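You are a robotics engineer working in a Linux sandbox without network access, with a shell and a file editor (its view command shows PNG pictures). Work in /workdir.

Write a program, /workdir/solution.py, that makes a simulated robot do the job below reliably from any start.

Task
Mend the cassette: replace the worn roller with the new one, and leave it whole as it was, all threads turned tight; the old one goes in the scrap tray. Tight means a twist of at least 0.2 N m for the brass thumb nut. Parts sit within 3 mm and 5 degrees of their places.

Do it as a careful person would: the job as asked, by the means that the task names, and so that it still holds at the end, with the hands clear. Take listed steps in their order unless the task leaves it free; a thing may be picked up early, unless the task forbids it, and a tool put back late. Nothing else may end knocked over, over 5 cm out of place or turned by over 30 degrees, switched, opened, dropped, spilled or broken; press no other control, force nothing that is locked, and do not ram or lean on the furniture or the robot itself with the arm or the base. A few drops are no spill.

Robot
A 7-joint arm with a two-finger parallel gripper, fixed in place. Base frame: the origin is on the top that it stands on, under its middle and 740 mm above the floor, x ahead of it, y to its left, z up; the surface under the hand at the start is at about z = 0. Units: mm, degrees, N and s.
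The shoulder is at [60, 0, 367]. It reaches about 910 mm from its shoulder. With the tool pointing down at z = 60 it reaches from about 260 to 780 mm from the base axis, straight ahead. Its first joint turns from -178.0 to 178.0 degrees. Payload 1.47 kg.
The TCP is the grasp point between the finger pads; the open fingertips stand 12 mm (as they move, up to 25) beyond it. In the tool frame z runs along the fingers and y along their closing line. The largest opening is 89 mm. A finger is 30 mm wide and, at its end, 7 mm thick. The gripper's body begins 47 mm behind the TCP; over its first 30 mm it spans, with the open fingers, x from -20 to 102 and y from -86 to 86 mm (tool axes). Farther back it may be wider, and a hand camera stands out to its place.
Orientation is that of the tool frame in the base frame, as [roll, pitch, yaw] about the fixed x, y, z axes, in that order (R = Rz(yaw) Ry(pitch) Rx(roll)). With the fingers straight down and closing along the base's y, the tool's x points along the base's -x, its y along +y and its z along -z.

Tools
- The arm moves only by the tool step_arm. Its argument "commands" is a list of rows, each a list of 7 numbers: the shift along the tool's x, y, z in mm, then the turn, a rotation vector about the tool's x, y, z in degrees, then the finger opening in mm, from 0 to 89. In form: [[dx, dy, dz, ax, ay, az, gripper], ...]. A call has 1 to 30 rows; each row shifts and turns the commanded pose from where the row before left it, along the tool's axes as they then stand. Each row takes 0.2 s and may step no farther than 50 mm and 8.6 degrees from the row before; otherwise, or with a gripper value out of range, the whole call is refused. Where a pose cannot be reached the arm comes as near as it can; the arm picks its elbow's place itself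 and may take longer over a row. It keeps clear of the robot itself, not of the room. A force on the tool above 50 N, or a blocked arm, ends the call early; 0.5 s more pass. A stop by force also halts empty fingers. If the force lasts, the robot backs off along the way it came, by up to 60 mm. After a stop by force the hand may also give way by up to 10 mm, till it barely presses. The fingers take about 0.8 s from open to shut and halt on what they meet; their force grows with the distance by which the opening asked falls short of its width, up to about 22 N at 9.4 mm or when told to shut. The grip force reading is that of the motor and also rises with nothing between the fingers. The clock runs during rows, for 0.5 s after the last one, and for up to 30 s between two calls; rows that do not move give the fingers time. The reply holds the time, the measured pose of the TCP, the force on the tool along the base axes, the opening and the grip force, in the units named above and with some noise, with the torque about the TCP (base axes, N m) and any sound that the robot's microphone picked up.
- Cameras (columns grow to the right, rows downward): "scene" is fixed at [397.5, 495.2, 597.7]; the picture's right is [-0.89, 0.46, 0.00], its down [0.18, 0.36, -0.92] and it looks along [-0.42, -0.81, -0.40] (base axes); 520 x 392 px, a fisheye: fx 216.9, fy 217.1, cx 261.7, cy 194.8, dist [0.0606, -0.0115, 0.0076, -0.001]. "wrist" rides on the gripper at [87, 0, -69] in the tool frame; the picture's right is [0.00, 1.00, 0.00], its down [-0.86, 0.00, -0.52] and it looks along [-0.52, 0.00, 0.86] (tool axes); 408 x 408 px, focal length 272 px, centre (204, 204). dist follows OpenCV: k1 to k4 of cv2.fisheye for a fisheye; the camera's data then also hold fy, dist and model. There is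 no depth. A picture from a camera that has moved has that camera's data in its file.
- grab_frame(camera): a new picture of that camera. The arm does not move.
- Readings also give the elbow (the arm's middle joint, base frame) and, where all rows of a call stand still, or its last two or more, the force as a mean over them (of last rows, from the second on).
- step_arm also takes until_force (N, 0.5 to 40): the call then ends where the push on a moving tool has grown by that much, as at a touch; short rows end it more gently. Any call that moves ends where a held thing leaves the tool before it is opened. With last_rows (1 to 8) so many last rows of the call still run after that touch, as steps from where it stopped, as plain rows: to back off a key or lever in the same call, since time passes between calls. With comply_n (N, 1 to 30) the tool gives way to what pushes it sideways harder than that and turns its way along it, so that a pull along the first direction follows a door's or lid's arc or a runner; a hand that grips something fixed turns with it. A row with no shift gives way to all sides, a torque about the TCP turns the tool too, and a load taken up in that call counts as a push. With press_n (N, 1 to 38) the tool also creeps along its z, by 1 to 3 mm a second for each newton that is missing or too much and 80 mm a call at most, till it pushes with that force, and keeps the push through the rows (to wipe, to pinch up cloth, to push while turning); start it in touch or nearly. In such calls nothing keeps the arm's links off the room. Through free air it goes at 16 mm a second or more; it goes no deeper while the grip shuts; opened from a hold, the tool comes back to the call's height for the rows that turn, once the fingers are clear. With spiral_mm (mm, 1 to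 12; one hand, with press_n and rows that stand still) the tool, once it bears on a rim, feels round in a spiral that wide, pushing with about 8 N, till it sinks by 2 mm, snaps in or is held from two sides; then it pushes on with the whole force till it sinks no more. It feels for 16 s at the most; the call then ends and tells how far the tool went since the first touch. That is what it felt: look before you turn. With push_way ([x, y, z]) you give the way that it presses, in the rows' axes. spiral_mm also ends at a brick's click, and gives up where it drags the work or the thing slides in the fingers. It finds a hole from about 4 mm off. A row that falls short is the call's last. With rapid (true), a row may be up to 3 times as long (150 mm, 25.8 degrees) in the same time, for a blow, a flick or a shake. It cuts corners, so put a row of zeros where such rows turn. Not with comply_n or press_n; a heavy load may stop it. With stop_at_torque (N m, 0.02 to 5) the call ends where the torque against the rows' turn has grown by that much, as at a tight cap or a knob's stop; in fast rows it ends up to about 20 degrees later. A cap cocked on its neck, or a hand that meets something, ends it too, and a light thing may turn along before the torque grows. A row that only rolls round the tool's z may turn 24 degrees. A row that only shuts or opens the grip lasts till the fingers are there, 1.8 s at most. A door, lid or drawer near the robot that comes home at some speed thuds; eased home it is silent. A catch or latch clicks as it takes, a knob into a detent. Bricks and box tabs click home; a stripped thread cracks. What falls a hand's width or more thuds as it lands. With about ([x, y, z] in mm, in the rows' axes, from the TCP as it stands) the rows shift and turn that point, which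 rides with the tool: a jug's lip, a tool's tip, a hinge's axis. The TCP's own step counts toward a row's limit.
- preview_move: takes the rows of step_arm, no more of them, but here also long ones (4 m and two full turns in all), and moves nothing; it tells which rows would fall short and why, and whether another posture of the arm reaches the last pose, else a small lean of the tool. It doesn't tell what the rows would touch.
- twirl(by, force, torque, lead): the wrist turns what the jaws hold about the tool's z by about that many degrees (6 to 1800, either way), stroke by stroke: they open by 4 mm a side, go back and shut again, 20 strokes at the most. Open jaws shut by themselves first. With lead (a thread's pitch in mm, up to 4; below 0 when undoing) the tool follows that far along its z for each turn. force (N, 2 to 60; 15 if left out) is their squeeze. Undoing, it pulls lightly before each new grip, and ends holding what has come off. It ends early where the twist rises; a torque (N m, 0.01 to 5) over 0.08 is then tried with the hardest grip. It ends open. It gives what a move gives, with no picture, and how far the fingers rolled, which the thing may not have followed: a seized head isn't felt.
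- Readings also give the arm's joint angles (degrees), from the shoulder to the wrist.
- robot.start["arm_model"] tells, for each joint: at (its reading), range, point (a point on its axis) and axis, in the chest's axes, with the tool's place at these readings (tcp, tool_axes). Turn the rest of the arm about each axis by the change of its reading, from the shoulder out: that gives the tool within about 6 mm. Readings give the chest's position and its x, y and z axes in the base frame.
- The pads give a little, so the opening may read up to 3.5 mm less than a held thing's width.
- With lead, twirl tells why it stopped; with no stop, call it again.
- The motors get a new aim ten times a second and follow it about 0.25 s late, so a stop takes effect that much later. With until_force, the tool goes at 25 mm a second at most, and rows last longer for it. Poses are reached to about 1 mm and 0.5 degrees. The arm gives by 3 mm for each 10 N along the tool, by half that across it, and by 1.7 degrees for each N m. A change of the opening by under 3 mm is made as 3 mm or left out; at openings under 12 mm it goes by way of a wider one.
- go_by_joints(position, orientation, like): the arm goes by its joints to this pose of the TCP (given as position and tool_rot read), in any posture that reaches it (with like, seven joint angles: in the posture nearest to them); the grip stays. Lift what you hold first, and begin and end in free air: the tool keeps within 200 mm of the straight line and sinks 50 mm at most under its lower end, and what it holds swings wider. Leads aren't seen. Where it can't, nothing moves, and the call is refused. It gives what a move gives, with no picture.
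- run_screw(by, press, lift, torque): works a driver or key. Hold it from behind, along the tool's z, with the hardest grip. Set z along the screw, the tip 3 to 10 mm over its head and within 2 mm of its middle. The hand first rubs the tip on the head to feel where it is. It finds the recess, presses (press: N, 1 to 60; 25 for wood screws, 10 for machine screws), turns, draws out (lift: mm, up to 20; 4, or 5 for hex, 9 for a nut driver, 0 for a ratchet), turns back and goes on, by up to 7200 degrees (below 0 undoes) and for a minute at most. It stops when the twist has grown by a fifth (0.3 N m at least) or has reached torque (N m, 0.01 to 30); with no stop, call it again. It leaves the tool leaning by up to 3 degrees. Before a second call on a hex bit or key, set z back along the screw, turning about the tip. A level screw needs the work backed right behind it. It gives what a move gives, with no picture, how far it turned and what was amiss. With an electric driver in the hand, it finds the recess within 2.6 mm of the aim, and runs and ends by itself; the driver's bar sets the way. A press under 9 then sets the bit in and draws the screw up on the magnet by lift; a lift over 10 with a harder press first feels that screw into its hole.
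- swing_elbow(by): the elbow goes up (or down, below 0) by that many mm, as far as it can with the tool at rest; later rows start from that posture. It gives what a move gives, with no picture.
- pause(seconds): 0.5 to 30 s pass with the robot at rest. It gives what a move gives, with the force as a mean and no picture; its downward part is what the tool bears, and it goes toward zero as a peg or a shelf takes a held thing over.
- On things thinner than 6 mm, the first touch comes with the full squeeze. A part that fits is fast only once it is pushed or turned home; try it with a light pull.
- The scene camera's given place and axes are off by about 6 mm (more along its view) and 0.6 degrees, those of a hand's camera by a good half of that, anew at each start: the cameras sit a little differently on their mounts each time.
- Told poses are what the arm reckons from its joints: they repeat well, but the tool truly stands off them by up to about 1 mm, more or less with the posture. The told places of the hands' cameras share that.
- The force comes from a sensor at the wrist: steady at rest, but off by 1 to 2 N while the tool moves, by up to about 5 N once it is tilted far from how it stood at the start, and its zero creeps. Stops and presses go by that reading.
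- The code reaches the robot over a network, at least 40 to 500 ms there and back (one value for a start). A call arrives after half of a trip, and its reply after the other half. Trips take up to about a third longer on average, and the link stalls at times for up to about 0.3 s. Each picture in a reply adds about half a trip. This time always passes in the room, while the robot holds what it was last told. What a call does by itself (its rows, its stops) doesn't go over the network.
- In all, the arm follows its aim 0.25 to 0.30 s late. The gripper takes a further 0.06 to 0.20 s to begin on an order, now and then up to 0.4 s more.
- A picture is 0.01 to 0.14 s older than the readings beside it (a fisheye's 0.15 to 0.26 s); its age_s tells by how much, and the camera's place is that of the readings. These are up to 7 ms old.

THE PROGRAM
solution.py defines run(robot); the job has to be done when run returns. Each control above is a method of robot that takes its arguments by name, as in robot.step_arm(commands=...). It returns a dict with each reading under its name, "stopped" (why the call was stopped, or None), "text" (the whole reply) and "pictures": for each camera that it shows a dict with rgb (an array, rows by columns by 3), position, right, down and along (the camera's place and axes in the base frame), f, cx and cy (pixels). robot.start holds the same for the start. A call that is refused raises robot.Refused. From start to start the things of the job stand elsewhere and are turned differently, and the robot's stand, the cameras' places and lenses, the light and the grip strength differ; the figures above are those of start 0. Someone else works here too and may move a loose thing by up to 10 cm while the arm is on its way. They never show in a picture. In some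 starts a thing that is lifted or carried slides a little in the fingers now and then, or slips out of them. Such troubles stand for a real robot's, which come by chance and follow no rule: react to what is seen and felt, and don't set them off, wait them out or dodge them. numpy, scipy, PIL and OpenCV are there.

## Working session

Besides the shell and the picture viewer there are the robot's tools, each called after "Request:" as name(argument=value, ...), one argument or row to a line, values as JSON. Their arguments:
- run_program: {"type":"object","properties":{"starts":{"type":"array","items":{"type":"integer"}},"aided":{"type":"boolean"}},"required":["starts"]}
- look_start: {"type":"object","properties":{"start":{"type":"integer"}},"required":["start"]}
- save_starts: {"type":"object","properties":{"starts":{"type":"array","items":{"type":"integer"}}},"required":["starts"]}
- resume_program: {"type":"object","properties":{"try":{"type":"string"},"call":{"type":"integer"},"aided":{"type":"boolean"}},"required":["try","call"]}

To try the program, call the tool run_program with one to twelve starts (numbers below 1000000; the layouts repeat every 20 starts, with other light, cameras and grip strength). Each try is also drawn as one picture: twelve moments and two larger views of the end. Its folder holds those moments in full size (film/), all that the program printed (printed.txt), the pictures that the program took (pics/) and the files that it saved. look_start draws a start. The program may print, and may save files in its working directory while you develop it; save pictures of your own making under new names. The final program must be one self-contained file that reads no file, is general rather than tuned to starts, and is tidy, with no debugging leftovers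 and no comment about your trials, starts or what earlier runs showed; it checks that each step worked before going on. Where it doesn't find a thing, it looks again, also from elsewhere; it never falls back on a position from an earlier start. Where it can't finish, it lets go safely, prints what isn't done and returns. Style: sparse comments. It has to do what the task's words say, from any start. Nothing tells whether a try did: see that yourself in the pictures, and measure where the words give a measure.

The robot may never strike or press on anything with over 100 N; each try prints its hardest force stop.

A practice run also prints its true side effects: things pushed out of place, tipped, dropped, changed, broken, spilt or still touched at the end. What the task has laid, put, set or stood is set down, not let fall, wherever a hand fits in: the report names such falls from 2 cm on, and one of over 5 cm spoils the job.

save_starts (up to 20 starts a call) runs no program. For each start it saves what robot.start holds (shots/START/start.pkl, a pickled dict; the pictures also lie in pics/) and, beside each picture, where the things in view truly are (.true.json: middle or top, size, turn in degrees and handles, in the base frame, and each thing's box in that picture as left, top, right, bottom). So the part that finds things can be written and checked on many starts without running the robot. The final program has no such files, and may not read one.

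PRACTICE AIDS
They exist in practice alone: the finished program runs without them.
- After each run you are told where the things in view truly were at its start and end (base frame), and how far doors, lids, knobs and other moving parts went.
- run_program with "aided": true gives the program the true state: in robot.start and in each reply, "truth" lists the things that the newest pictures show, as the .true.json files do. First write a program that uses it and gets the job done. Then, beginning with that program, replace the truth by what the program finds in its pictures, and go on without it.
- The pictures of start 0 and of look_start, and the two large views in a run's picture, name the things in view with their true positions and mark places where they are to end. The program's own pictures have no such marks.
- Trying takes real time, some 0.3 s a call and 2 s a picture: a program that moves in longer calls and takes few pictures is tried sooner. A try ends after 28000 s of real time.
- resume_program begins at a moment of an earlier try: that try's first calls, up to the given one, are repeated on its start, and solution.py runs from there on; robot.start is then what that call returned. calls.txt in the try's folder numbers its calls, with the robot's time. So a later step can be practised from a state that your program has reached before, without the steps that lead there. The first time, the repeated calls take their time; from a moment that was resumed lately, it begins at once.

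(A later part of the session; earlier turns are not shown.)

Request:
run_program(
  starts=[0,2,5,6,10,12,15,19],
  aided=true,
)

```text
start 0: the program ran to its end; ended at 729 s after 368 calls; force stops 0; side effects: none; picture: runs/014_start0/film.png
truly, at the start (base frame, mm): roller middle [608.0, 212.0, 44.0], turned -135.0 degrees; roller middle [552.0, 155.0, 44.0], turned -135.0 degrees; roller middle [497.0, -184.0, 27.0], turned -41.0 degrees; roller middle [410.0, 14.0, 44.0], turned -135.0 degrees; keeper bar middle [487.0, 136.0, 54.0], turned -135.0 degrees; keeper bar middle [532.0, 90.0, 54.0], turned -135.0 degrees; brass thumb nut middle [487.0, 136.0, 64.0], turned -135.0 degrees; brass thumb nut middle [532.0, 90.0, 64.0], turned -135.0 degrees; worn roller middle [467.0, 71.0, 44.0], turned -135.0 degrees; scrap tray top [707.0, 339.0, 4.0], turned -135.0 degrees
truly, at the end (base frame, mm): roller middle [608.0, 212.0, 44.0], turned -135.0 degrees; roller middle [552.0, 155.0, 44.0], turned -135.0 degrees; roller middle [466.0, 70.0, 44.0], turned 45.0 degrees; roller middle [410.0, 14.0, 44.0], turned -135.0 degrees; keeper bar middle [486.0, 136.0, 54.0], turned -135.0 degrees; keeper bar middle [531.0, 90.0, 54.0], turned -135.0 degrees; brass thumb nut middle [487.0, 136.0, 64.0], turned -139.0 degrees; brass thumb nut middle [532.0, 90.0, 64.0], turned -163.0 degrees; worn roller middle [707.0, 341.0, 31.0], turned -136.0 degrees; leaflet middle [755.0, -5.0, 133.0], turned -140.0 degrees; roller stand middle [276.0, -64.0, 20.0], turned -135.0 degrees; scrap tray middle [707.0, 339.0, 20.0], turned -135.0 degrees
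Done.

start 2: the program ran to its end; ended at 533 s after 253 calls; force stops 0; side effects: none; picture: runs/014_start2/film.png
truly, at the start (base frame, mm): roller middle [537.0, 283.0, 44.0], turned -135.0 degrees; roller middle [481.0, 226.0, 44.0], turned -135.0 degrees; roller middle [417.0, -76.0, 27.0], turned 37.0 degrees; roller middle [339.0, 85.0, 44.0], turned -135.0 degrees; keeper bar middle [416.0, 206.0, 54.0], turned -135.0 degrees; keeper bar middle [461.0, 161.0, 54.0], turned -135.0 degrees; brass thumb nut middle [416.0, 206.0, 64.0], turned -135.0 degrees; brass thumb nut middle [461.0, 161.0, 64.0], turned -135.0 degrees; worn roller middle [396.0, 141.0, 44.0], turned -135.0 degrees; scrap tray top [636.0, 410.0, 4.0], turned -135.0 degrees; leaflet middle [652.0, 30.0, 133.0], turned -131.0 degrees; scrap tray middle [636.0, 410.0, 20.0], turned -135.0 degrees; roller stand middle [205.0, 7.0, 20.0], turned -135.0 degrees
truly, at the end (base frame, mm): roller middle [442.0, 520.0, 27.0], turned -46.0 degrees; roller middle [339.0, 85.0, 44.0], turned -135.0 degrees; keeper bar middle [319.0, 304.0, 4.0], turned -135.0 degrees; keeper bar middle [354.0, 268.0, 4.0], turned -135.0 degrees; brass thumb nut middle [323.0, 387.0, 6.0], turned -148.0 degrees; brass thumb nut middle [280.0, 343.0, 6.0], turned -134.0 degrees; scrap tray middle [637.0, 410.0, 20.0], turned -135.0 degrees
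Not done: the new roller could not be brought to its place

start 5: the program ran to its end; ended at 267 s after 107 calls; force stops 0; side effects: cassette nut0 is still touched; picture: runs/014_start5/film.png
truly, at the start (base frame, mm): roller middle [280.0, 480.0, 44.0], turned -90.0 degrees; roller middle [280.0, 400.0, 44.0], turned -90.0 degrees; roller middle [380.0, 356.0, 27.0], turned 173.0 degrees; roller middle [280.0, 200.0, 44.0], turned -90.0 degrees; keeper bar middle [248.0, 340.0, 54.0], turned -90.0 degrees; keeper bar middle [312.0, 340.0, 54.0], turned -90.0 degrees; brass thumb nut middle [248.0, 340.0, 64.0], turned -90.0 degrees; brass thumb nut middle [312.0, 340.0, 64.0], turned -90.0 degrees; worn roller middle [280.0, 280.0, 44.0], turned -90.0 degrees; scrap tray top [260.0, 640.0, 4.0], turned -90.0 degrees
truly, at the end (base frame, mm): roller middle [280.0, 480.0, 44.0], turned -90.0 degrees; roller middle [280.0, 200.0, 44.0], turned -90.0 degrees; keeper bar middle [248.0, 340.0, 54.0], turned -90.0 degrees; keeper bar middle [312.0, 340.0, 54.0], turned -90.0 degrees; brass thumb nut middle [96.0, 382.0, 62.0], turned -86.0 degrees; brass thumb nut middle [55.0, 338.0, 6.0], turned -107.0 degrees; scrap tray top [260.0, 640.0, 4.0], turned -90.0 degrees; scrap tray middle [260.0, 640.0, 20.0], turned -90.0 degrees; roller stand middle [240.0, 50.0, 20.0], turned -90.0 degrees
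Not done: row 1 steps farther than a row can; nothing moved

start 6: the program ran to its end; ended at 418 s after 216 calls; force stops 0; side effects: cassette roller2 on the floor; picture: runs/014_start6/film.png
truly, at the start (base frame, mm): roller middle [220.0, 330.0, 44.0], turned 0.0 degrees; roller middle [300.0, 330.0, 44.0], turned 0.0 degrees; roller middle [546.0, 444.0, 27.0], turned -134.0 degrees; roller middle [500.0, 330.0, 44.0], turned 0.0 degrees; keeper bar middle [360.0, 298.0, 54.0], turned 0.0 degrees; keeper bar middle [360.0, 362.0, 54.0], turned 0.0 degrees; brass thumb nut middle [360.0, 298.0, 64.0], turned 0.0 degrees; brass thumb nut middle [360.0, 362.0, 64.0], turned 0.0 degrees; worn roller middle [420.0, 330.0, 44.0], turned 0.0 degrees; scrap tray top [60.0, 310.0, 4.0], turned 0.0 degrees; scrap tray middle [60.0, 310.0, 20.0], turned 0.0 degrees; leaflet middle [240.0, 555.0, 133.0], turned 17.0 degrees
truly, at the end (base frame, mm): roller middle [220.0, 330.0, 44.0], turned 0.0 degrees; roller middle [300.0, 330.0, 44.0], turned 0.0 degrees; roller middle [500.0, 330.0, 44.0], turned 0.0 degrees; keeper bar middle [361.0, 210.0, 4.0], turned 0.0 degrees; keeper bar middle [362.0, 160.0, 4.0], turned 0.0 degrees; worn roller middle [59.0, 313.0, 31.0], turned 90.0 degrees; scrap tray top [60.0, 310.0, 4.0], turned 0.0 degrees; leaflet middle [240.0, 555.0, 133.0], turned 17.0 degrees; roller stand middle [650.0, 290.0, 20.0], turned 0.0 degrees; scrap tray middle [60.0, 310.0, 20.0], turned 0.0 degrees
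Not done: the new roller was not found

start 10: the program ran to its end; ended at 616 s after 303 calls; force stops 0; side effects: none; picture: runs/014_start10/film.png
truly, at the start (base frame, mm): roller middle [220.0, 330.0, 44.0], turned 0.0 degrees; roller middle [300.0, 330.0, 44.0], turned 0.0 degrees; roller middle [658.0, 433.0, 27.0], turned 95.0 degrees; roller middle [500.0, 330.0, 44.0], turned 0.0 degrees; keeper bar middle [360.0, 298.0, 54.0], turned 0.0 degrees; keeper bar middle [360.0, 362.0, 54.0], turned 0.0 degrees; brass thumb nut middle [360.0, 298.0, 64.0], turned 0.0 degrees; brass thumb nut middle [360.0, 362.0, 64.0], turned 0.0 degrees; worn roller middle [420.0, 330.0, 44.0], turned 0.0 degrees; scrap tray top [60.0, 310.0, 4.0], turned 0.0 degrees; scrap tray middle [60.0, 310.0, 20.0], turned 0.0 degrees; leaflet middle [405.0, 574.0, 133.0], turned 9.0 degrees
truly, at the end (base frame, mm): roller middle [220.0, 330.0, 44.0], turned 0.0 degrees; roller middle [300.0, 330.0, 44.0], turned 0.0 degrees; roller middle [421.0, 328.0, 44.0], turned 180.0 degrees; roller middle [500.0, 330.0, 44.0], turned 0.0 degrees; keeper bar middle [-7.0, 602.0, 4.0], turned 0.0 degrees; keeper bar middle [361.0, 161.0, 4.0], turned 0.0 degrees; worn roller middle [64.0, 309.0, 31.0], turned -1.0 degrees; scrap tray top [60.0, 310.0, 4.0], turned 0.0 degrees; scrap tray middle [60.0, 310.0, 20.0], turned 0.0 degrees; leaflet middle [405.0, 574.0, 133.0], turned 9.0 degrees
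Not done: the keeper bar could not be brought to its place

start 12: the program ran to its end; ended at 563 s after 256 calls; force stops 0; side effects: none; picture: runs/014_start12/film.png
truly, at the start (base frame, mm): roller middle [330.0, 330.0, 44.0], turned -90.0 degrees; roller middle [330.0, 250.0, 44.0], turned -90.0 degrees; roller middle [280.0, -207.0, 27.0], turned 51.0 degrees; roller middle [330.0, 50.0, 44.0], turned -90.0 degrees; keeper bar middle [298.0, 190.0, 54.0], turned -90.0 degrees; keeper bar middle [362.0, 190.0, 54.0], turned -90.0 degrees; brass thumb nut middle [298.0, 190.0, 64.0], turned -90.0 degrees; brass thumb nut middle [362.0, 190.0, 64.0], turned -90.0 degrees; worn roller middle [330.0, 130.0, 44.0], turned -90.0 degrees; scrap tray top [310.0, 490.0, 4.0], turned -90.0 degrees; scrap tray middle [310.0, 490.0, 20.0], turned -90.0 degrees; leaflet middle [581.0, 186.0, 133.0], turned -79.0 degrees
truly, at the end (base frame, mm): roller middle [330.0, 330.0, 44.0], turned -90.0 degrees; roller middle [330.0, 250.0, 44.0], turned -90.0 degrees; roller middle [451.0, -279.0, 27.0], turned 0.0 degrees; roller middle [330.0, 50.0, 44.0], turned -90.0 degrees; keeper bar middle [154.0, 310.0, 4.0], turned -90.0 degrees; keeper bar middle [205.0, 276.0, 4.0], turned -90.0 degrees; brass thumb nut middle [99.0, 335.0, 6.0], turned -56.0 degrees; brass thumb nut middle [375.0, -81.0, 6.0], turned 137.0 degrees; worn roller middle [309.0, 492.0, 31.0], turned -90.0 degrees; scrap tray top [310.0, 490.0, 4.0], turned -90.0 degrees; roller stand middle [290.0, -100.0, 20.0], turned -90.0 degrees
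Not done: the new roller could not be brought to its place

start 15: the program ran to its end; ended at 627 s after 306 calls; force stops 0; side effects: none; picture: runs/014_start15/film.png
truly, at the start (base frame, mm): roller middle [320.0, 280.0, 44.0], turned 0.0 degrees; roller middle [400.0, 280.0, 44.0], turned 0.0 degrees; roller middle [716.0, 365.0, 27.0], turned 7.0 degrees; roller middle [600.0, 280.0, 44.0], turned 0.0 degrees; keeper bar middle [460.0, 248.0, 54.0], turned 0.0 degrees; keeper bar middle [460.0, 312.0, 54.0], turned 0.0 degrees; brass thumb nut middle [460.0, 248.0, 64.0], turned 0.0 degrees; brass thumb nut middle [460.0, 312.0, 64.0], turned 0.0 degrees; worn roller middle [520.0, 280.0, 44.0], turned 0.0 degrees; scrap tray top [160.0, 260.0, 4.0], turned 0.0 degrees; scrap tray middle [160.0, 260.0, 20.0], turned 0.0 degrees
truly, at the end (base frame, mm): roller middle [320.0, 280.0, 44.0], turned 0.0 degrees; roller middle [400.0, 280.0, 44.0], turned 0.0 degrees; roller middle [520.0, 280.0, 44.0], turned 0.0 degrees; roller middle [600.0, 280.0, 44.0], turned 0.0 degrees; keeper bar middle [25.0, 364.0, 4.0], turned -180.0 degrees; keeper bar middle [461.0, 110.0, 4.0], turned 0.0 degrees; brass thumb nut middle [461.0, 55.0, 6.0], turned -47.0 degrees; worn roller middle [164.0, 260.0, 31.0], turned 0.0 degrees; scrap tray top [160.0, 260.0, 4.0], turned 0.0 degrees; scrap tray middle [160.0, 260.0, 20.0], turned 0.0 degrees
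Not done: the keeper bar could not be brought to its place

start 19: the program ran to its end; ended at 749 s after 336 calls; force stops 0; side effects: none; picture: runs/014_start19/film.png
truly, at the start (base frame, mm): roller middle [230.0, -270.0, 44.0], turned -90.0 degrees; roller middle [230.0, -350.0, 44.0], turned -90.0 degrees; roller middle [11.0, -494.0, 27.0], turned -145.0 degrees; roller middle [230.0, -550.0, 44.0], turned -90.0 degrees; keeper bar middle [198.0, -410.0, 54.0], turned -90.0 degrees; keeper bar middle [262.0, -410.0, 54.0], turned -90.0 degrees; brass thumb nut middle [198.0, -410.0, 64.0], turned -90.0 degrees; brass thumb nut middle [262.0, -410.0, 64.0], turned -90.0 degrees; worn roller middle [230.0, -470.0, 44.0], turned -90.0 degrees; scrap tray top [210.0, -110.0, 4.0], turned -90.0 degrees; leaflet middle [499.0, -323.0, 133.0], turned -84.0 degrees; scrap tray middle [210.0, -110.0, 20.0], turned -90.0 degrees
truly, at the end (base frame, mm): roller middle [230.0, -270.0, 44.0], turned -90.0 degrees; roller middle [230.0, -350.0, 44.0], turned -90.0 degrees; roller middle [229.0, -470.0, 44.0], turned -90.0 degrees; roller middle [230.0, -550.0, 44.0], turned -90.0 degrees; keeper bar middle [198.0, -410.0, 54.0], turned -90.0 degrees; keeper bar middle [262.0, -411.0, 54.0], turned -90.0 degrees; brass thumb nut middle [198.0, -410.0, 64.0], turned -127.0 degrees; brass thumb nut middle [262.0, -410.0, 64.0], turned -109.0 degrees; worn roller middle [209.0, -112.0, 31.0], turned -90.0 degrees; scrap tray top [210.0, -110.0, 4.0], turned -90.0 degrees; leaflet middle [499.0, -323.0, 133.0], turned -84.0 degrees; roller stand middle [190.0, -700.0, 20.0], turned -90.0 degrees; scrap tray middle [210.0, -110.0,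 20.0], turned -90.0 degrees
Done.
```

```bash
cd /workdir && ls && wc -l src/*.py
```

```text
__pycache__
build.sh
devlib.py
mont.py
pics
runs
shots
solution.py
src
start0
t_cal.py
t_cal2.py
t_map.py
t_p2.py
t_p3.py
t_parts.py
tl.py
tmp
  305 src/a_vision.py
  126 src/b_parts.py
  139 src/c_arm.py
 1029 src/clean.py
  459 src/d_job.py
   60 src/z_dev.py
 2118 total
```

```bash
cd /workdir && cat src/a_vision.py
```

```text
"""Replaces the worn roller of the cassette, seeing with the wrist camera. Units: mm, degrees, N."""
from dataclasses import dataclass, replace

import cv2
import numpy as np
from scipy.optimize import least_squares
from scipy.spatial.transform import Rotation

# The cassette's frame has x along the bars and its origin on the table, between the studs.
BAR_Y, BAR_TOP, NUT_TOP, PIN_X = 32.0, 58.0, 70.0, 100.0
AXLE_Z, SLOTS, ROLLER_RADIUS = 44.0, (-140.0, -60.0, 60.0, 140.0), 27.0
CASSETTE_HALF = (200.0, 55.0)


class Failed(Exception):
    """The job cannot go on."""


class Dropped(Exception):
    """The part has left the fingers."""


def pose(position=(0, 0, 0), turn=(0, 0, 0)):
    """A 4 x 4 pose from a position and a rotation vector."""
    result = np.eye(4)
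    result[:3, :3] = Rotation.from_rotvec(np.radians(turn)).as_matrix()
    result[:3, 3] = position
    return result


def flat(x, y, z, yaw=0.0):
    return pose((x, y, z), (0, 0, yaw))


def inverse(frame):
    return np.linalg.inv(frame)


def apply(frame, points):
    return np.asarray(points, float) @ frame[:3, :3].T + frame[:3, 3]


def yaw_of(frame):
    return np.degrees(np.arctan2(frame[1, 0], frame[0, 0]))


def turn_of(frame):
    return np.degrees(Rotation.from_matrix(frame[:3, :3]).as_rotvec())


def wrap(angle, period=360.0):
    return (angle + period / 2) % period - period / 2


def ring(radius, centre, axis=2, count=24):
    angles = np.arange(count) * 2 * np.pi / count
    points = np.column_stack([radius * np.cos(angles), radius * np.sin(angles), np.zeros(count)])
    return np.roll(points, axis + 1, axis=1) + centre


def grid(xs, ys, zs):
    return np.stack(np.meshgrid(xs, ys, zs, indexing='ij'), -1).reshape(-1, 3).astype(float)


def sample(image, pixels):
    pixels = np.clip(pixels, -10, 10000).astype(np.float32)
    return cv2.remap(image, pixels[..., 0], pixels[..., 1], cv2.INTER_LINEAR)


class Camera:
    """What is learned about the wrist camera: its colour balance, mount and the fingers' place."""

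    def __init__(self, pictures):
        stack = np.array([picture['rgb'] for picture in pictures], np.float32)
        brightest = cv2.GaussianBlur(stack.max(axis=(0, 3)), (0, 0), 1.5)
        dark = brightest < 0.55 * np.median(brightest)
        dark[:len(dark) * 11 // 20] = False
        grey = stack[:, cv2.erode(dark.astype(np.uint8), np.ones((7, 7))) > 0].mean(axis=(0, 1))
        self.gain = grey.mean() / grey
        self.fingers = cv2.dilate(dark.astype(np.uint8), np.ones((13, 13))) > 0
        self.mount = np.eye(4)


class View:
    """One picture with its camera pose, colour classes and the shades that edges are sought in."""

    def __init__(self, picture, camera, hidden=None):
        self.camera = camera
        axes = np.column_stack([picture[key] for key in ('right', 'down', 'along')])
        self.told = pose(picture['position'], np.degrees(Rotation.from_matrix(axes).as_rotvec()))
        self.f = picture['f']
        self.centre = np.array([picture['cx'], picture['cy']]) - 0.5
        rgb = picture['rgb'].astype(np.float32) * camera.gain
        rgb *= 130 / np.percentile(rgb[:240, :, 1], 70)
        r, g, b = cv2.split(cv2.GaussianBlur(rgb, (0, 0), 0.7))
        self.shade = {'warm': r - b, 'red': r - g, 'grey': r - (g + b) / 2, 'light': r}
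        green, blue = np.log((g + 4) / (r + 4)), np.log((b + 4) / (g + 4))
        classes = {
            'seen': np.ones(r.shape, bool),
            'mat': (green > 0.17) & (np.abs(blue) < 0.2),
            'yellow': (blue < -0.35) & (green > -0.55) & (green < 0.05),
            'red': (green < -0.6) & (blue > -0.3),
            'black': (np.abs(green) < 0.15) & (np.abs(blue) < 0.2) & (g < 75),
        }
        classes['brass'] = classes['yellow'] | ((blue < -0.05) & (green < 0.1) & (g > 170))
        classes['thing'] = ~classes['mat']
        clear = ~(camera.fingers if hidden is None else hidden)
        self.mask = {name: (mask & clear).astype(np.float32) for name, mask in classes.items()}

    @property
    def pose(self):
        return self.told @ self.camera.mount

    def project(self, points, mount=None):
        local = apply(inverse(self.pose if mount is None else self.told @ mount), points)
        return self.centre + self.f * local[..., :2] / np.maximum(local[..., 2:], 1.0)


class Plan:
    """A square of a level plane, on which the pictures are laid out as seen from above."""

    def __init__(self, frame, half, cell):
        self.frame, self.cell = frame, cell
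        self.axis = np.arange(-half, half + cell / 2, cell)
        self.x, self.y = np.meshgrid(self.axis, self.axis)
        self.points = apply(frame, np.dstack([self.x, self.y, 0 * self.x]))

    def share(self, views, name):
        """The share of the views that show the class at each cell, and where any view sees."""
        hits, seen = np.zeros((2,) + self.x.shape, np.float32)
        for view in views:
            pixels = view.project(self.points)
            offset = self.points - view.pose[:3, 3]
            steep = np.hypot(offset[..., 0], offset[..., 1]) < -2.0 * offset[..., 2]
            hits += sample(view.mask[name], pixels) * steep
            seen += sample(view.mask['seen'], pixels) * steep
        return hits / np.maximum(seen, 0.5), seen > 0.5

    def peaks(self, image, shape, half, yaws=(0,), count=1, apart=40.0):
        """The best (score, pose) of a template; shape(x, y) gives its inside and its surround."""
        axis = np.arange(-(half // self.cell), half // self.cell + 1) * self.cell
        x, y = np.meshgrid(axis, axis)
        best, best_yaw = np.full(image.shape, -9.0), np.zeros(image.shape)
        for yaw in yaws:
            c, s = np.cos(np.radians(yaw)), np.sin(np.radians(yaw))
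            inside, around = shape(c * x + s * y, c * y - s * x)
            kernel = (inside / inside.sum() - around / around.sum()).astype(np.float32)
            score = cv2.filter2D(image, -1, kernel, borderType=cv2.BORDER_CONSTANT)
            best_yaw[score > best] = yaw
            best = np.maximum(best, score)
        found = []
        for _ in range(count):
            at = np.unravel_index(best.argmax(), best.shape)
            found.append((best[at], self.frame @ flat(self.x[at], self.y[at], 0, best_yaw[at])))
            best[np.hypot(self.x - self.x[at], self.y - self.y[at]) < apart] = -9.0
        return found


def box_shape(half_x, half_y, gap, width):
    def shape(x, y):
        outside = np.maximum(np.abs(x) - half_x, np.abs(y) - half_y)
        return outside <= 0, (outside > gap) & (outside <= gap + width)
    return shape


def disc_shape(radius, gap, width):
    def shape(x, y):
        outside = np.hypot(x, y) - radius
        return outside <= 0, (outside > gap) & (outside <= gap + width)
    return shape


def bars_shape(x, y):
    inside, around = box_shape(165, 9, 7, 14)(x, np.abs(y) - BAR_Y)
    return inside, around


def find_edges(view, frame, outline, reach):
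    """Seeks the edge across a convex outline: model points, normals, found pixels, contrasts."""
    points, shade, sign = outline
    points = points[apply(inverse(view.pose) @ frame, points)[:, 2] > 25]
    if len(points) < 3:
        return None
    corners = view.project(apply(frame, points))
    hull = cv2.convexHull(corners.astype(np.float32), returnPoints=False)[:, 0]
    after = np.roll(hull, -1)
    sides = corners[after] - corners[hull]
    lengths = np.linalg.norm(sides, axis=1) + 1e-9
    ends = np.cumsum(lengths)
    stations = np.linspace(0, ends[-1], int(np.clip(ends[-1] / 2.5, 16, 800)), endpoint=False)
    side = np.searchsorted(ends, stations, side='right')
    part = (1 - (ends[side] - stations) / lengths[side])[:, None]
    model = points[hull[side]] * (1 - part) + points[after[side]] * part
    normals = sides[side][:, ::-1] * (1, -1) / lengths[side, None]
    pixels = view.project(apply(frame, model))
    steps = np.arange(-reach - 1.5, reach + 1.6, 0.5)
    lines = pixels[:, None] + normals[:, None] * steps[:, None]
    clear = sample(view.mask['seen'], lines).min(axis=1) > 0.99
    if not clear.any():
        return None
    profiles = sign * sample(view.shade[shade], lines[clear])
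    drop = profiles[:, :-4] - profiles[:, 4:]
    steps = steps[2:-2]
    at = (drop * np.exp(-0.3 * (steps / reach) ** 2))[:, 1:-1].argmax(axis=1) + 1
    before, peak, beyond = (drop[np.arange(len(at)), at + k] for k in (-1, 0, 1))
    shift = steps[at] + 0.25 * np.clip((beyond - before) / np.maximum(2 * peak - before - beyond, 1e-3), -1, 1)
    return model[clear], normals[clear], pixels[clear] + normals[clear] * shift[:, None], peak


def fit_outlines(views, outlines, start, leeway, reaches=(6, 4, 2.5, 2)):
    """Fits a pose to the edges in the views. leeway is the doubt in its own three shifts and
    turns. Gives the pose and, for each outline, the share of its edge that was met."""
    leeway, change = np.asarray(leeway, float), np.zeros(6)

    def moved(by):
        return start @ pose(by[:3] * leeway[:3], by[3:] * leeway[3:])

    def misses(by):
        frame = moved(by)
        return np.concatenate([((view.project(apply(frame, model)) - found) * normals).sum(axis=1)
                               for _, view, (model, normals, found, _) in edges])

    for reach in reaches:
        edges = [(k, view, find_edges(view, moved(change), outline, reach))
                 for view in views for k, outline in enumerate(outlines)]
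        edges = [edge for edge in edges if edge[2] is not None]
        if not edges:
            return start, np.zeros(len(outlines))
        contrast = np.concatenate([edge[2][3] for edge in edges])
        trust = np.clip(contrast / 20, 0, 1) ** 2
        miss = misses(change)
        slopes = np.column_stack([(misses(change + 1e-3 * step) - miss) / 1e-3 for step in np.eye(6)])
        step = np.zeros(6)
        for scale in np.geomspace(reach, reach / 4, 5):
            weights = trust / (1 + ((miss + slopes @ step) / scale) ** 2) ** 2
            step = -np.linalg.solve(slopes.T @ (slopes * weights[:, None]) + np.eye(6),
                                    slopes.T @ (miss * weights) + change)
        change = change + step
    met = (np.abs(misses(change)) < 1.2) & (contrast > 7)
    owner = np.concatenate([np.full(len(edge[2][3]), edge[0]) for edge in edges])
    return moved(change), np.array([met[owner == k].sum() / max((owner == k).sum(), 12)
                                    for k in range(len(outlines))])


def find_hole(view, frame, reach):
    """The middle of a round hole in a yellow face, within reach of the frame, or None."""
    plan = Plan(frame, reach + 9, 0.5)
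    pixels = view.project(plan.points)
    warm = sample(view.shade['warm'], pixels) * (sample(view.mask['seen'], pixels) > 0.99)
    soft = cv2.GaussianBlur(warm, (0, 0), 2)
    around = np.min([np.roll(soft, np.round(12 * step[:2]).astype(int), (0, 1)) for step in ring(1, 0, count=12)], axis=0)
    depth = (around - soft) / (np.maximum(around, 0) + 15)
    depth[np.hypot(plan.x, plan.y) > reach] = 0
    at = np.unravel_index(depth.argmax(), depth.shape)
    if depth[at] < 0.25:
        return None
    middle = np.array([plan.x[at], plan.y[at]])
    basis = np.dstack([np.ones_like(warm), plan.x, plan.y])
    for _ in range(4):
        distance = np.hypot(plan.x - middle[0], plan.y - middle[1])
        rim = (distance > 5) & (distance < 6.5)
        face = basis @ np.linalg.lstsq(basis[rim], warm[rim], rcond=None)[0]
        weight = np.clip(0.8 - warm / np.maximum(face, 5), 0, 0.5) * (distance < 5.5)
        if weight.sum() < 10:
            return None
        middle = np.array([(weight * plan.x).sum(), (weight * plan.y).sum()]) / weight.sum()
    return apply(frame, (*middle, 0))

def find_cassette(views):
    """A rough pose from the two yellow bars, with its score."""
    plan = Plan(flat(0, 0, BAR_TOP - 2), 950, 5.0)
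    score, frame = plan.peaks(plan.share(views, 'yellow')[0], bars_shape, 195, np.arange(0, 180, 4))[0]
    plan = Plan(frame, 220, 2.0)
    score, frame = plan.peaks(plan.share(views, 'yellow')[0], bars_shape, 195, np.arange(-3, 3.1, 0.5))[0]
    return score, flat(*frame[:2, 3], 0, yaw_of(frame))


MARKS = np.array([(x, y, BAR_TOP if x else NUT_TOP) for y in (-BAR_Y, BAR_Y) for x in (-PIN_X, 0, PIN_X)])


def calibrate(views, camera, cassette):
    """Fits the camera's mount and the cassette's pose to the pins and studs seen in the views."""
    guess = np.zeros(10)
    leeway = np.array([4, 4, 4, 0.4, 0.4, 0.4, 30, 30, 0.1, 10])

    def unpack(values):
        return pose(values[:3], values[3:6]), cassette @ flat(*values[6:])

    def misses(values):
        mount, frame = unpack(values)
        return np.concatenate([(view.project(apply(frame, mark), mount) - pixel) / 0.3
                               for view, mark, pixel in sightings] + [values / leeway])

    for reach in (14, 4):
        sightings = []
        for view in views:
            for mark in MARKS:
                hole = find_hole(view, unpack(guess)[1] @ pose(mark), reach)
                if hole is not None:
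                    sightings.append((view, mark, view.project(hole)))
        if len(sightings) < 2 * len(views):
            return None
        guess = least_squares(misses, guess, loss='soft_l1').x
        camera.mount = unpack(guess)[0]
    return unpack(guess)[1] if np.median(np.abs(misses(guess)[:-10])) < 2 else None
```

```bash
cd /workdir && cat src/b_parts.py src/c_arm.py
```

```text
@dataclass(frozen=True, eq=False)
class Kind:
    """A sort of part. Its frame has z up and y along the line on which the fingers close."""
    outlines: list
    colour: str
    shape: object
    half: tuple
    yaws: tuple
    rest: float
    hold: float = 0.0
    opening: float = 0.0
    width: float = 0.0
    engage: float = 0.0
    marks: tuple = ()


NUT = Kind([(ring(13.9, (0, 0, -0.4), count=48), 'warm', 1), (ring(3.2, 0), 'light', -1)],
           'brass', disc_shape(12, 9, 8), (14, 14), (0,), rest=12, hold=15.3, opening=38, width=27.2, engage=6)
BAR = Kind([(grid(np.linspace(-165, 165, 23), (-9, 9), (-8, 0)), 'warm', 1), (ring(3.6, 0), 'warm', -1)],
           'yellow', box_shape(165, 9, 8, 10), (165, 9), tuple(range(0, 180, 3)), rest=8, hold=19, opening=32,
           width=18, engage=20, marks=tuple((ring(2.7, (x, 0, 0)), 'warm', -1) for x in (-PIN_X, PIN_X)))
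TREAD = np.vstack([ring(radius, (x, 0, 0), 0, 48) for x, radius in ((-18, 25), (-16, 27), (16, 27), (18, 25))])
ROLLER = Kind([(TREAD, 'grey', 1)], 'black', disc_shape(19, 26, 12), (34, 27), (0,), rest=ROLLER_RADIUS, hold=15,
              opening=66, width=53.6, engage=10, marks=((ring(16.2, (18.3, 0, 0), 0, 48), 'light', 1),))
WORN = replace(ROLLER, colour='thing')
TRAY = Kind([(np.vstack([ring(8, corner) for corner in grid((-57, 57), (-57, 57), (-40, 0))]), 'red', 1)],
            'red', box_shape(60, 60, 20, 15), (65, 65), tuple(range(0, 90, 6)), rest=40)
TRAY_FLOOR = 4.0


@dataclass(eq=False)
class Part:
    name: str
    kind: Kind
    frame: np.ndarray = None
    seat: np.ndarray = None


def locate(kind, views, near, radius, level, allowed=lambda frame: True):
    """The pose of the part of this kind that lies at this level nearest to a point, or None."""
    span = kind.half[0] + 45
    plan = Plan(flat(near[0], near[1], level + kind.rest), radius + span, 2.5 if radius < 200 else 4.0)
    share, seen = plan.share(views, kind.colour)
    found = []
    for score, guess in plan.peaks(share, kind.shape, span, kind.yaws, count=8, apart=min(kind.half) + 15):
        if score < 0.35 or np.hypot(*(guess[:2, 3] - near[:2])) > radius or not allowed(guess):
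            continue
        if kind is BAR:
            guess = centre_bar(views, guess)
        turns = range(0, 180, 30) if kind.outlines[0][0] is TREAD else (0,)
        leeway = (8, 8, 0.05, 0, 0, 0 if kind is NUT else 12)
        fits = [fit_outlines(views, kind.outlines, guess @ flat(0, 0, 0, turn), leeway, (8, 6, 4, 2.5, 2))
                for turn in turns]
        frame, met = max(fits, key=lambda fit: fit[1].sum())
        if met.min() > 0.4 and met.mean() > 0.62 and allowed(frame):
            found.append(frame)
    return min(found, key=lambda frame: np.hypot(*(frame[:2, 3] - near[:2])), default=None)


def centre_bar(views, guess):
    """Shifts a bar's pose along it to where its three holes and its ends match best."""
    xs = np.arange(-330.0, 331.0)
    yellow, seen = np.zeros((2, len(xs)))
    for view in views:
        pixels = view.project(apply(guess, grid(xs, np.arange(-5, 5.1), (0,))).reshape(len(xs), -1, 3))
        visible = sample(view.mask['seen'], pixels).min(axis=1) > 0.99
        warm = sample(view.shade['warm'], pixels).clip(0, None).mean(axis=1)
        yellow += visible * warm / np.maximum(cv2.medianBlur(warm.clip(0, 255).astype(np.uint8), 21)[:, 0], 40)
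        seen += visible
    yellow /= np.maximum(seen, 1)

    def mismatch(shift):
        model = 1.0 * (np.abs(xs - shift) < 165)
        for x in (-PIN_X, 0, PIN_X):
            model[np.abs(xs - shift - x) < 3] = 0.6
        return ((yellow - model) ** 2)[seen > 0].sum()

    return guess @ flat(min(np.arange(-150.0, 151.0), key=mismatch), 0, 0)


def worn_slot(views, cassette):
    """The place along the cassette of the roller that is not plain black, or None."""
    shares = []
    for x in SLOTS:
        plan = Plan(cassette @ flat(x, 0, AXLE_Z + ROLLER_RADIUS - 1), 14, 2.0)
        shares.append(plan.share(views, 'red')[0].mean() + 0.3 * (1 - plan.share(views, 'black')[0].mean()))
    first, second = np.sort(shares)[::-1][:2]
    return SLOTS[int(np.argmax(shares))] if first > second + 0.08 else None


class Ground:
    """A map round the cassette: where the mat is bare, and how far off the big things stand."""

    def __init__(self, views, cassette):
        self.plan = plan = Plan(cassette, 650, 5.0)
        mat = plan.share(views, 'mat')[0] > 0.1
        self.from_cassette = np.maximum(np.abs(plan.x) - CASSETTE_HALF[0], np.abs(plan.y) - CASSETTE_HALF[1])
        self.bare = mat & (self.from_cassette > 25)
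        other = ~mat & (self.from_cassette > 10) & (plan.share(views, 'red')[0] < 0.3)
        big = cv2.morphologyEx(other.astype(np.uint8), cv2.MORPH_OPEN,
                               cv2.getStructuringElement(cv2.MORPH_ELLIPSE, (19, 19)))
        self.room = (cv2.distanceTransform(1 - big, cv2.DIST_L2, 5)
                     - cv2.distanceTransform(big, cv2.DIST_L2, 5)) * plan.cell

    def at(self, layer, points):
        cells = (apply(inverse(self.plan.frame), points)[:, :2] - self.plan.axis[0]) / self.plan.cell
        return sample(layer.astype(np.float32), np.clip(cells, 0, len(layer) - 1)[None])[0]

    def reserve(self, kind, near):
        """Sets aside a bare place, parallel to the cassette, and gives the part's pose there."""
        plan = self.plan
        reach = np.linalg.norm(plan.points[..., :2] - SHOULDER[:2], axis=2)
        cost = np.linalg.norm(plan.points[..., :2] - near[:2], axis=2) + 4 * (
            np.maximum(150 - self.room, 0) + np.maximum(reach - 650, 0) + np.maximum(310 - reach, 0))
        for margin in (28, 20):
            size = [2 * int((half + margin) / plan.cell) + 1 for half in kind.half[::-1]]
            fits = cv2.erode(self.bare.astype(np.uint8), np.ones(size), borderValue=0) > 0
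            fits &= (reach > 240) & (reach < 700)
            if fits.any():
                at = np.unravel_index(np.where(fits, cost, np.inf).argmin(), cost.shape)
                self.bare &= ((np.abs(plan.x - plan.x[at]) > kind.half[0] + 5)
                              | (np.abs(plan.y - plan.y[at]) > kind.half[1] + 5))
                return plan.frame @ flat(plan.x[at], plan.y[at], kind.rest)
        raise Failed('there is no bare place to put a part down')


SHOULDER = np.array([60.0, 0.0, 367.0])
FLIP = pose(turn=(180, 0, 0))
OPEN, SHUT_TIP = 89.0, 24.3


def raised(frame, by):
    return pose((0, 0, by)) @ frame


def at_height(frame, z):
    return raised(frame, z - frame[2, 3])


def azimuth(point):
    return np.degrees(np.arctan2(point[1] - SHOULDER[1], point[0] - SHOULDER[0]))


def within_reach(tool, pivot=None):
    """Leans the tool about the pivot, as far as is needed to keep the elbow a little bent."""
    pivot = tool[:3, 3] if pivot is None else pivot
    bearing = flat(*pivot, azimuth(pivot))
    for lean in range(36):
        leaning = bearing @ pose(turn=(0, -lean, 0))
        result = leaning @ inverse(bearing) @ tool
        wrist = result[:3, 3] - 247 * result[:3, 2] - 76 * leaning[:3, 0]
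        if np.linalg.norm(wrist - SHOULDER) < 638:
            break
    return result


class Arm:
    """Moves the tool by absolute poses; aim is the commanded pose that the rows build on."""

    def __init__(self, robot):
        self.robot, self.reading = robot, robot.start
        self.aim, self.doubt, self.turn_trust = self.pose, 0.05, 0.2
        self.opening, self.load = OPEN, None

    @property
    def pose(self):
        frame = pose(self.reading['position'])
        frame[:3, :3] = Rotation.from_euler('xyz', self.reading['tool_rot'], degrees=True).as_matrix()
        return frame

    @property
    def wrist_angle(self):
        return self.reading['joint angles'][6]

    @property
    def force(self):
        return np.array(self.reading.get('mean force', self.reading['wrist_force']), float)

    def shift_rows(self, down=0.0, count=1):
        return [[0, 0, down / count, 0, 0, 0, self.opening]] * count

    def roll_rows(self, angle, step=24.0):
        count = int(np.ceil(abs(angle) / step))
        return [[0, 0, 0, 0, 0, angle / count, self.opening] for _ in range(count)]

    def grip_rows(self, opening):
        self.opening = opening
        return self.shift_rows()

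    def run(self, rows, free=False, **options):
        """Runs the rows and tells whether they were stopped. Moves in free air correct the aim."""
        start = self.aim[:3, 3].copy()
        self.reading = self.robot.step_arm(commands=[[float(value) for value in row] for row in rows], **options)
        for row in rows:
            self.aim = self.aim @ pose(row[:3], row[3:6])
        way, told = self.aim[:3, 3] - start, self.pose
        stopped = bool(self.reading['stopped'])
        if stopped and 'until_force' in options and way @ way > 0.1:
            self.aim[:3, 3] = start + way * ((told[:3, 3] - start) @ way) / (way @ way)
            self.doubt += 0.1
        elif stopped or np.linalg.norm(told[:3, 3] - self.aim[:3, 3]) > 5:
            self.aim, self.doubt, self.turn_trust = told, 0.2, 0.5
        elif free:
            self.doubt += 0.005 + (0.002 * np.linalg.norm(way)) ** 2
            trust = self.doubt / (self.doubt + 0.14)
            error = inverse(self.aim) @ told
            self.aim = self.aim @ pose(trust * error[:3, 3], self.turn_trust * turn_of(error))
            self.doubt *= 1 - trust
            self.turn_trust = max(0.12, self.turn_trust / (1 + self.turn_trust))
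        if self.load is not None and self.reading['width'] < self.load.kind.width - 6:
            self.load = None
            raise Dropped()
        return stopped

    def grip(self, opening):
        if opening != self.opening:
            self.run(self.grip_rows(opening))

    def roll_to(self, wrist_angle):
        if abs(wrist_angle - self.wrist_angle) > 1:
            self.run(self.roll_rows(wrist_angle - self.wrist_angle), free=True)

    def wrist_angle_at(self, goal):
        swing = wrap(azimuth(goal[:3, 3]) - azimuth(self.aim[:3, 3]))
        return wrap(self.wrist_angle + swing - yaw_of(goal) + yaw_of(self.aim))

    def path(self, goal, step):
        """Poses along the straight way, bent round the base, turning as the wrist allows."""
        start, end = self.aim[:3, 3], goal[:3, 3]
        turn = self.wrist_angle + wrap(azimuth(end) - azimuth(start)) - self.wrist_angle_at(goal)
        lean = turn_of(flat(0, 0, 0, -turn) @ goal @ inverse(self.aim))
        points = np.linspace(start, end, 100) - SHOULDER
        radii = np.linalg.norm(points[:, :2], axis=1)
        points[:, :2] *= np.maximum(1.0, min(300, radii[0], radii[-1]) / radii)[:, None]
        lengths = np.append(0, np.cumsum(np.linalg.norm(np.diff(points, axis=0), axis=1) + 1e-9))
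        count = int(np.ceil(max(lengths[-1] / step, (abs(turn) + np.linalg.norm(lean)) / 7.5)))
        frames = []
        for part in np.arange(1, count + 1) / count:
            frame = flat(0, 0, 0, part * turn) @ pose(turn=part * lean) @ self.aim
            frame[:3, 3] = SHOULDER + [np.interp(part * lengths[-1], lengths, axis) for axis in points.T]
            frames.append(frame)
        return frames

    def line(self, goal, step, **options):
        """Goes to the goal in steps of this length; True if it was stopped."""
        frames = self.path(goal, step)
        for first in range(0, len(frames), 30):
            chain = [self.aim] + frames[first:first + 30]
            changes = [inverse(before) @ after for before, after in zip(chain, chain[1:])]
            if self.run([[*change[:3, 3], *turn_of(change), self.opening] for change in changes], True, **options):
                return True
        return False

    def go(self, goal):
        for _ in range(2):
            if not self.line(goal, 25.0 if self.load else 42.0):
                return
        if np.linalg.norm(self.pose[:3, 3] - goal[:3, 3]) > 10:
            raise Failed('the arm could not get where it had to: ' + self.reading['stopped'])

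    def feel(self, goal, step=1.5, force=3.5):
        """Creeps towards the goal; True if it touched something on the way."""
        return self.line(goal, step, until_force=force)
```

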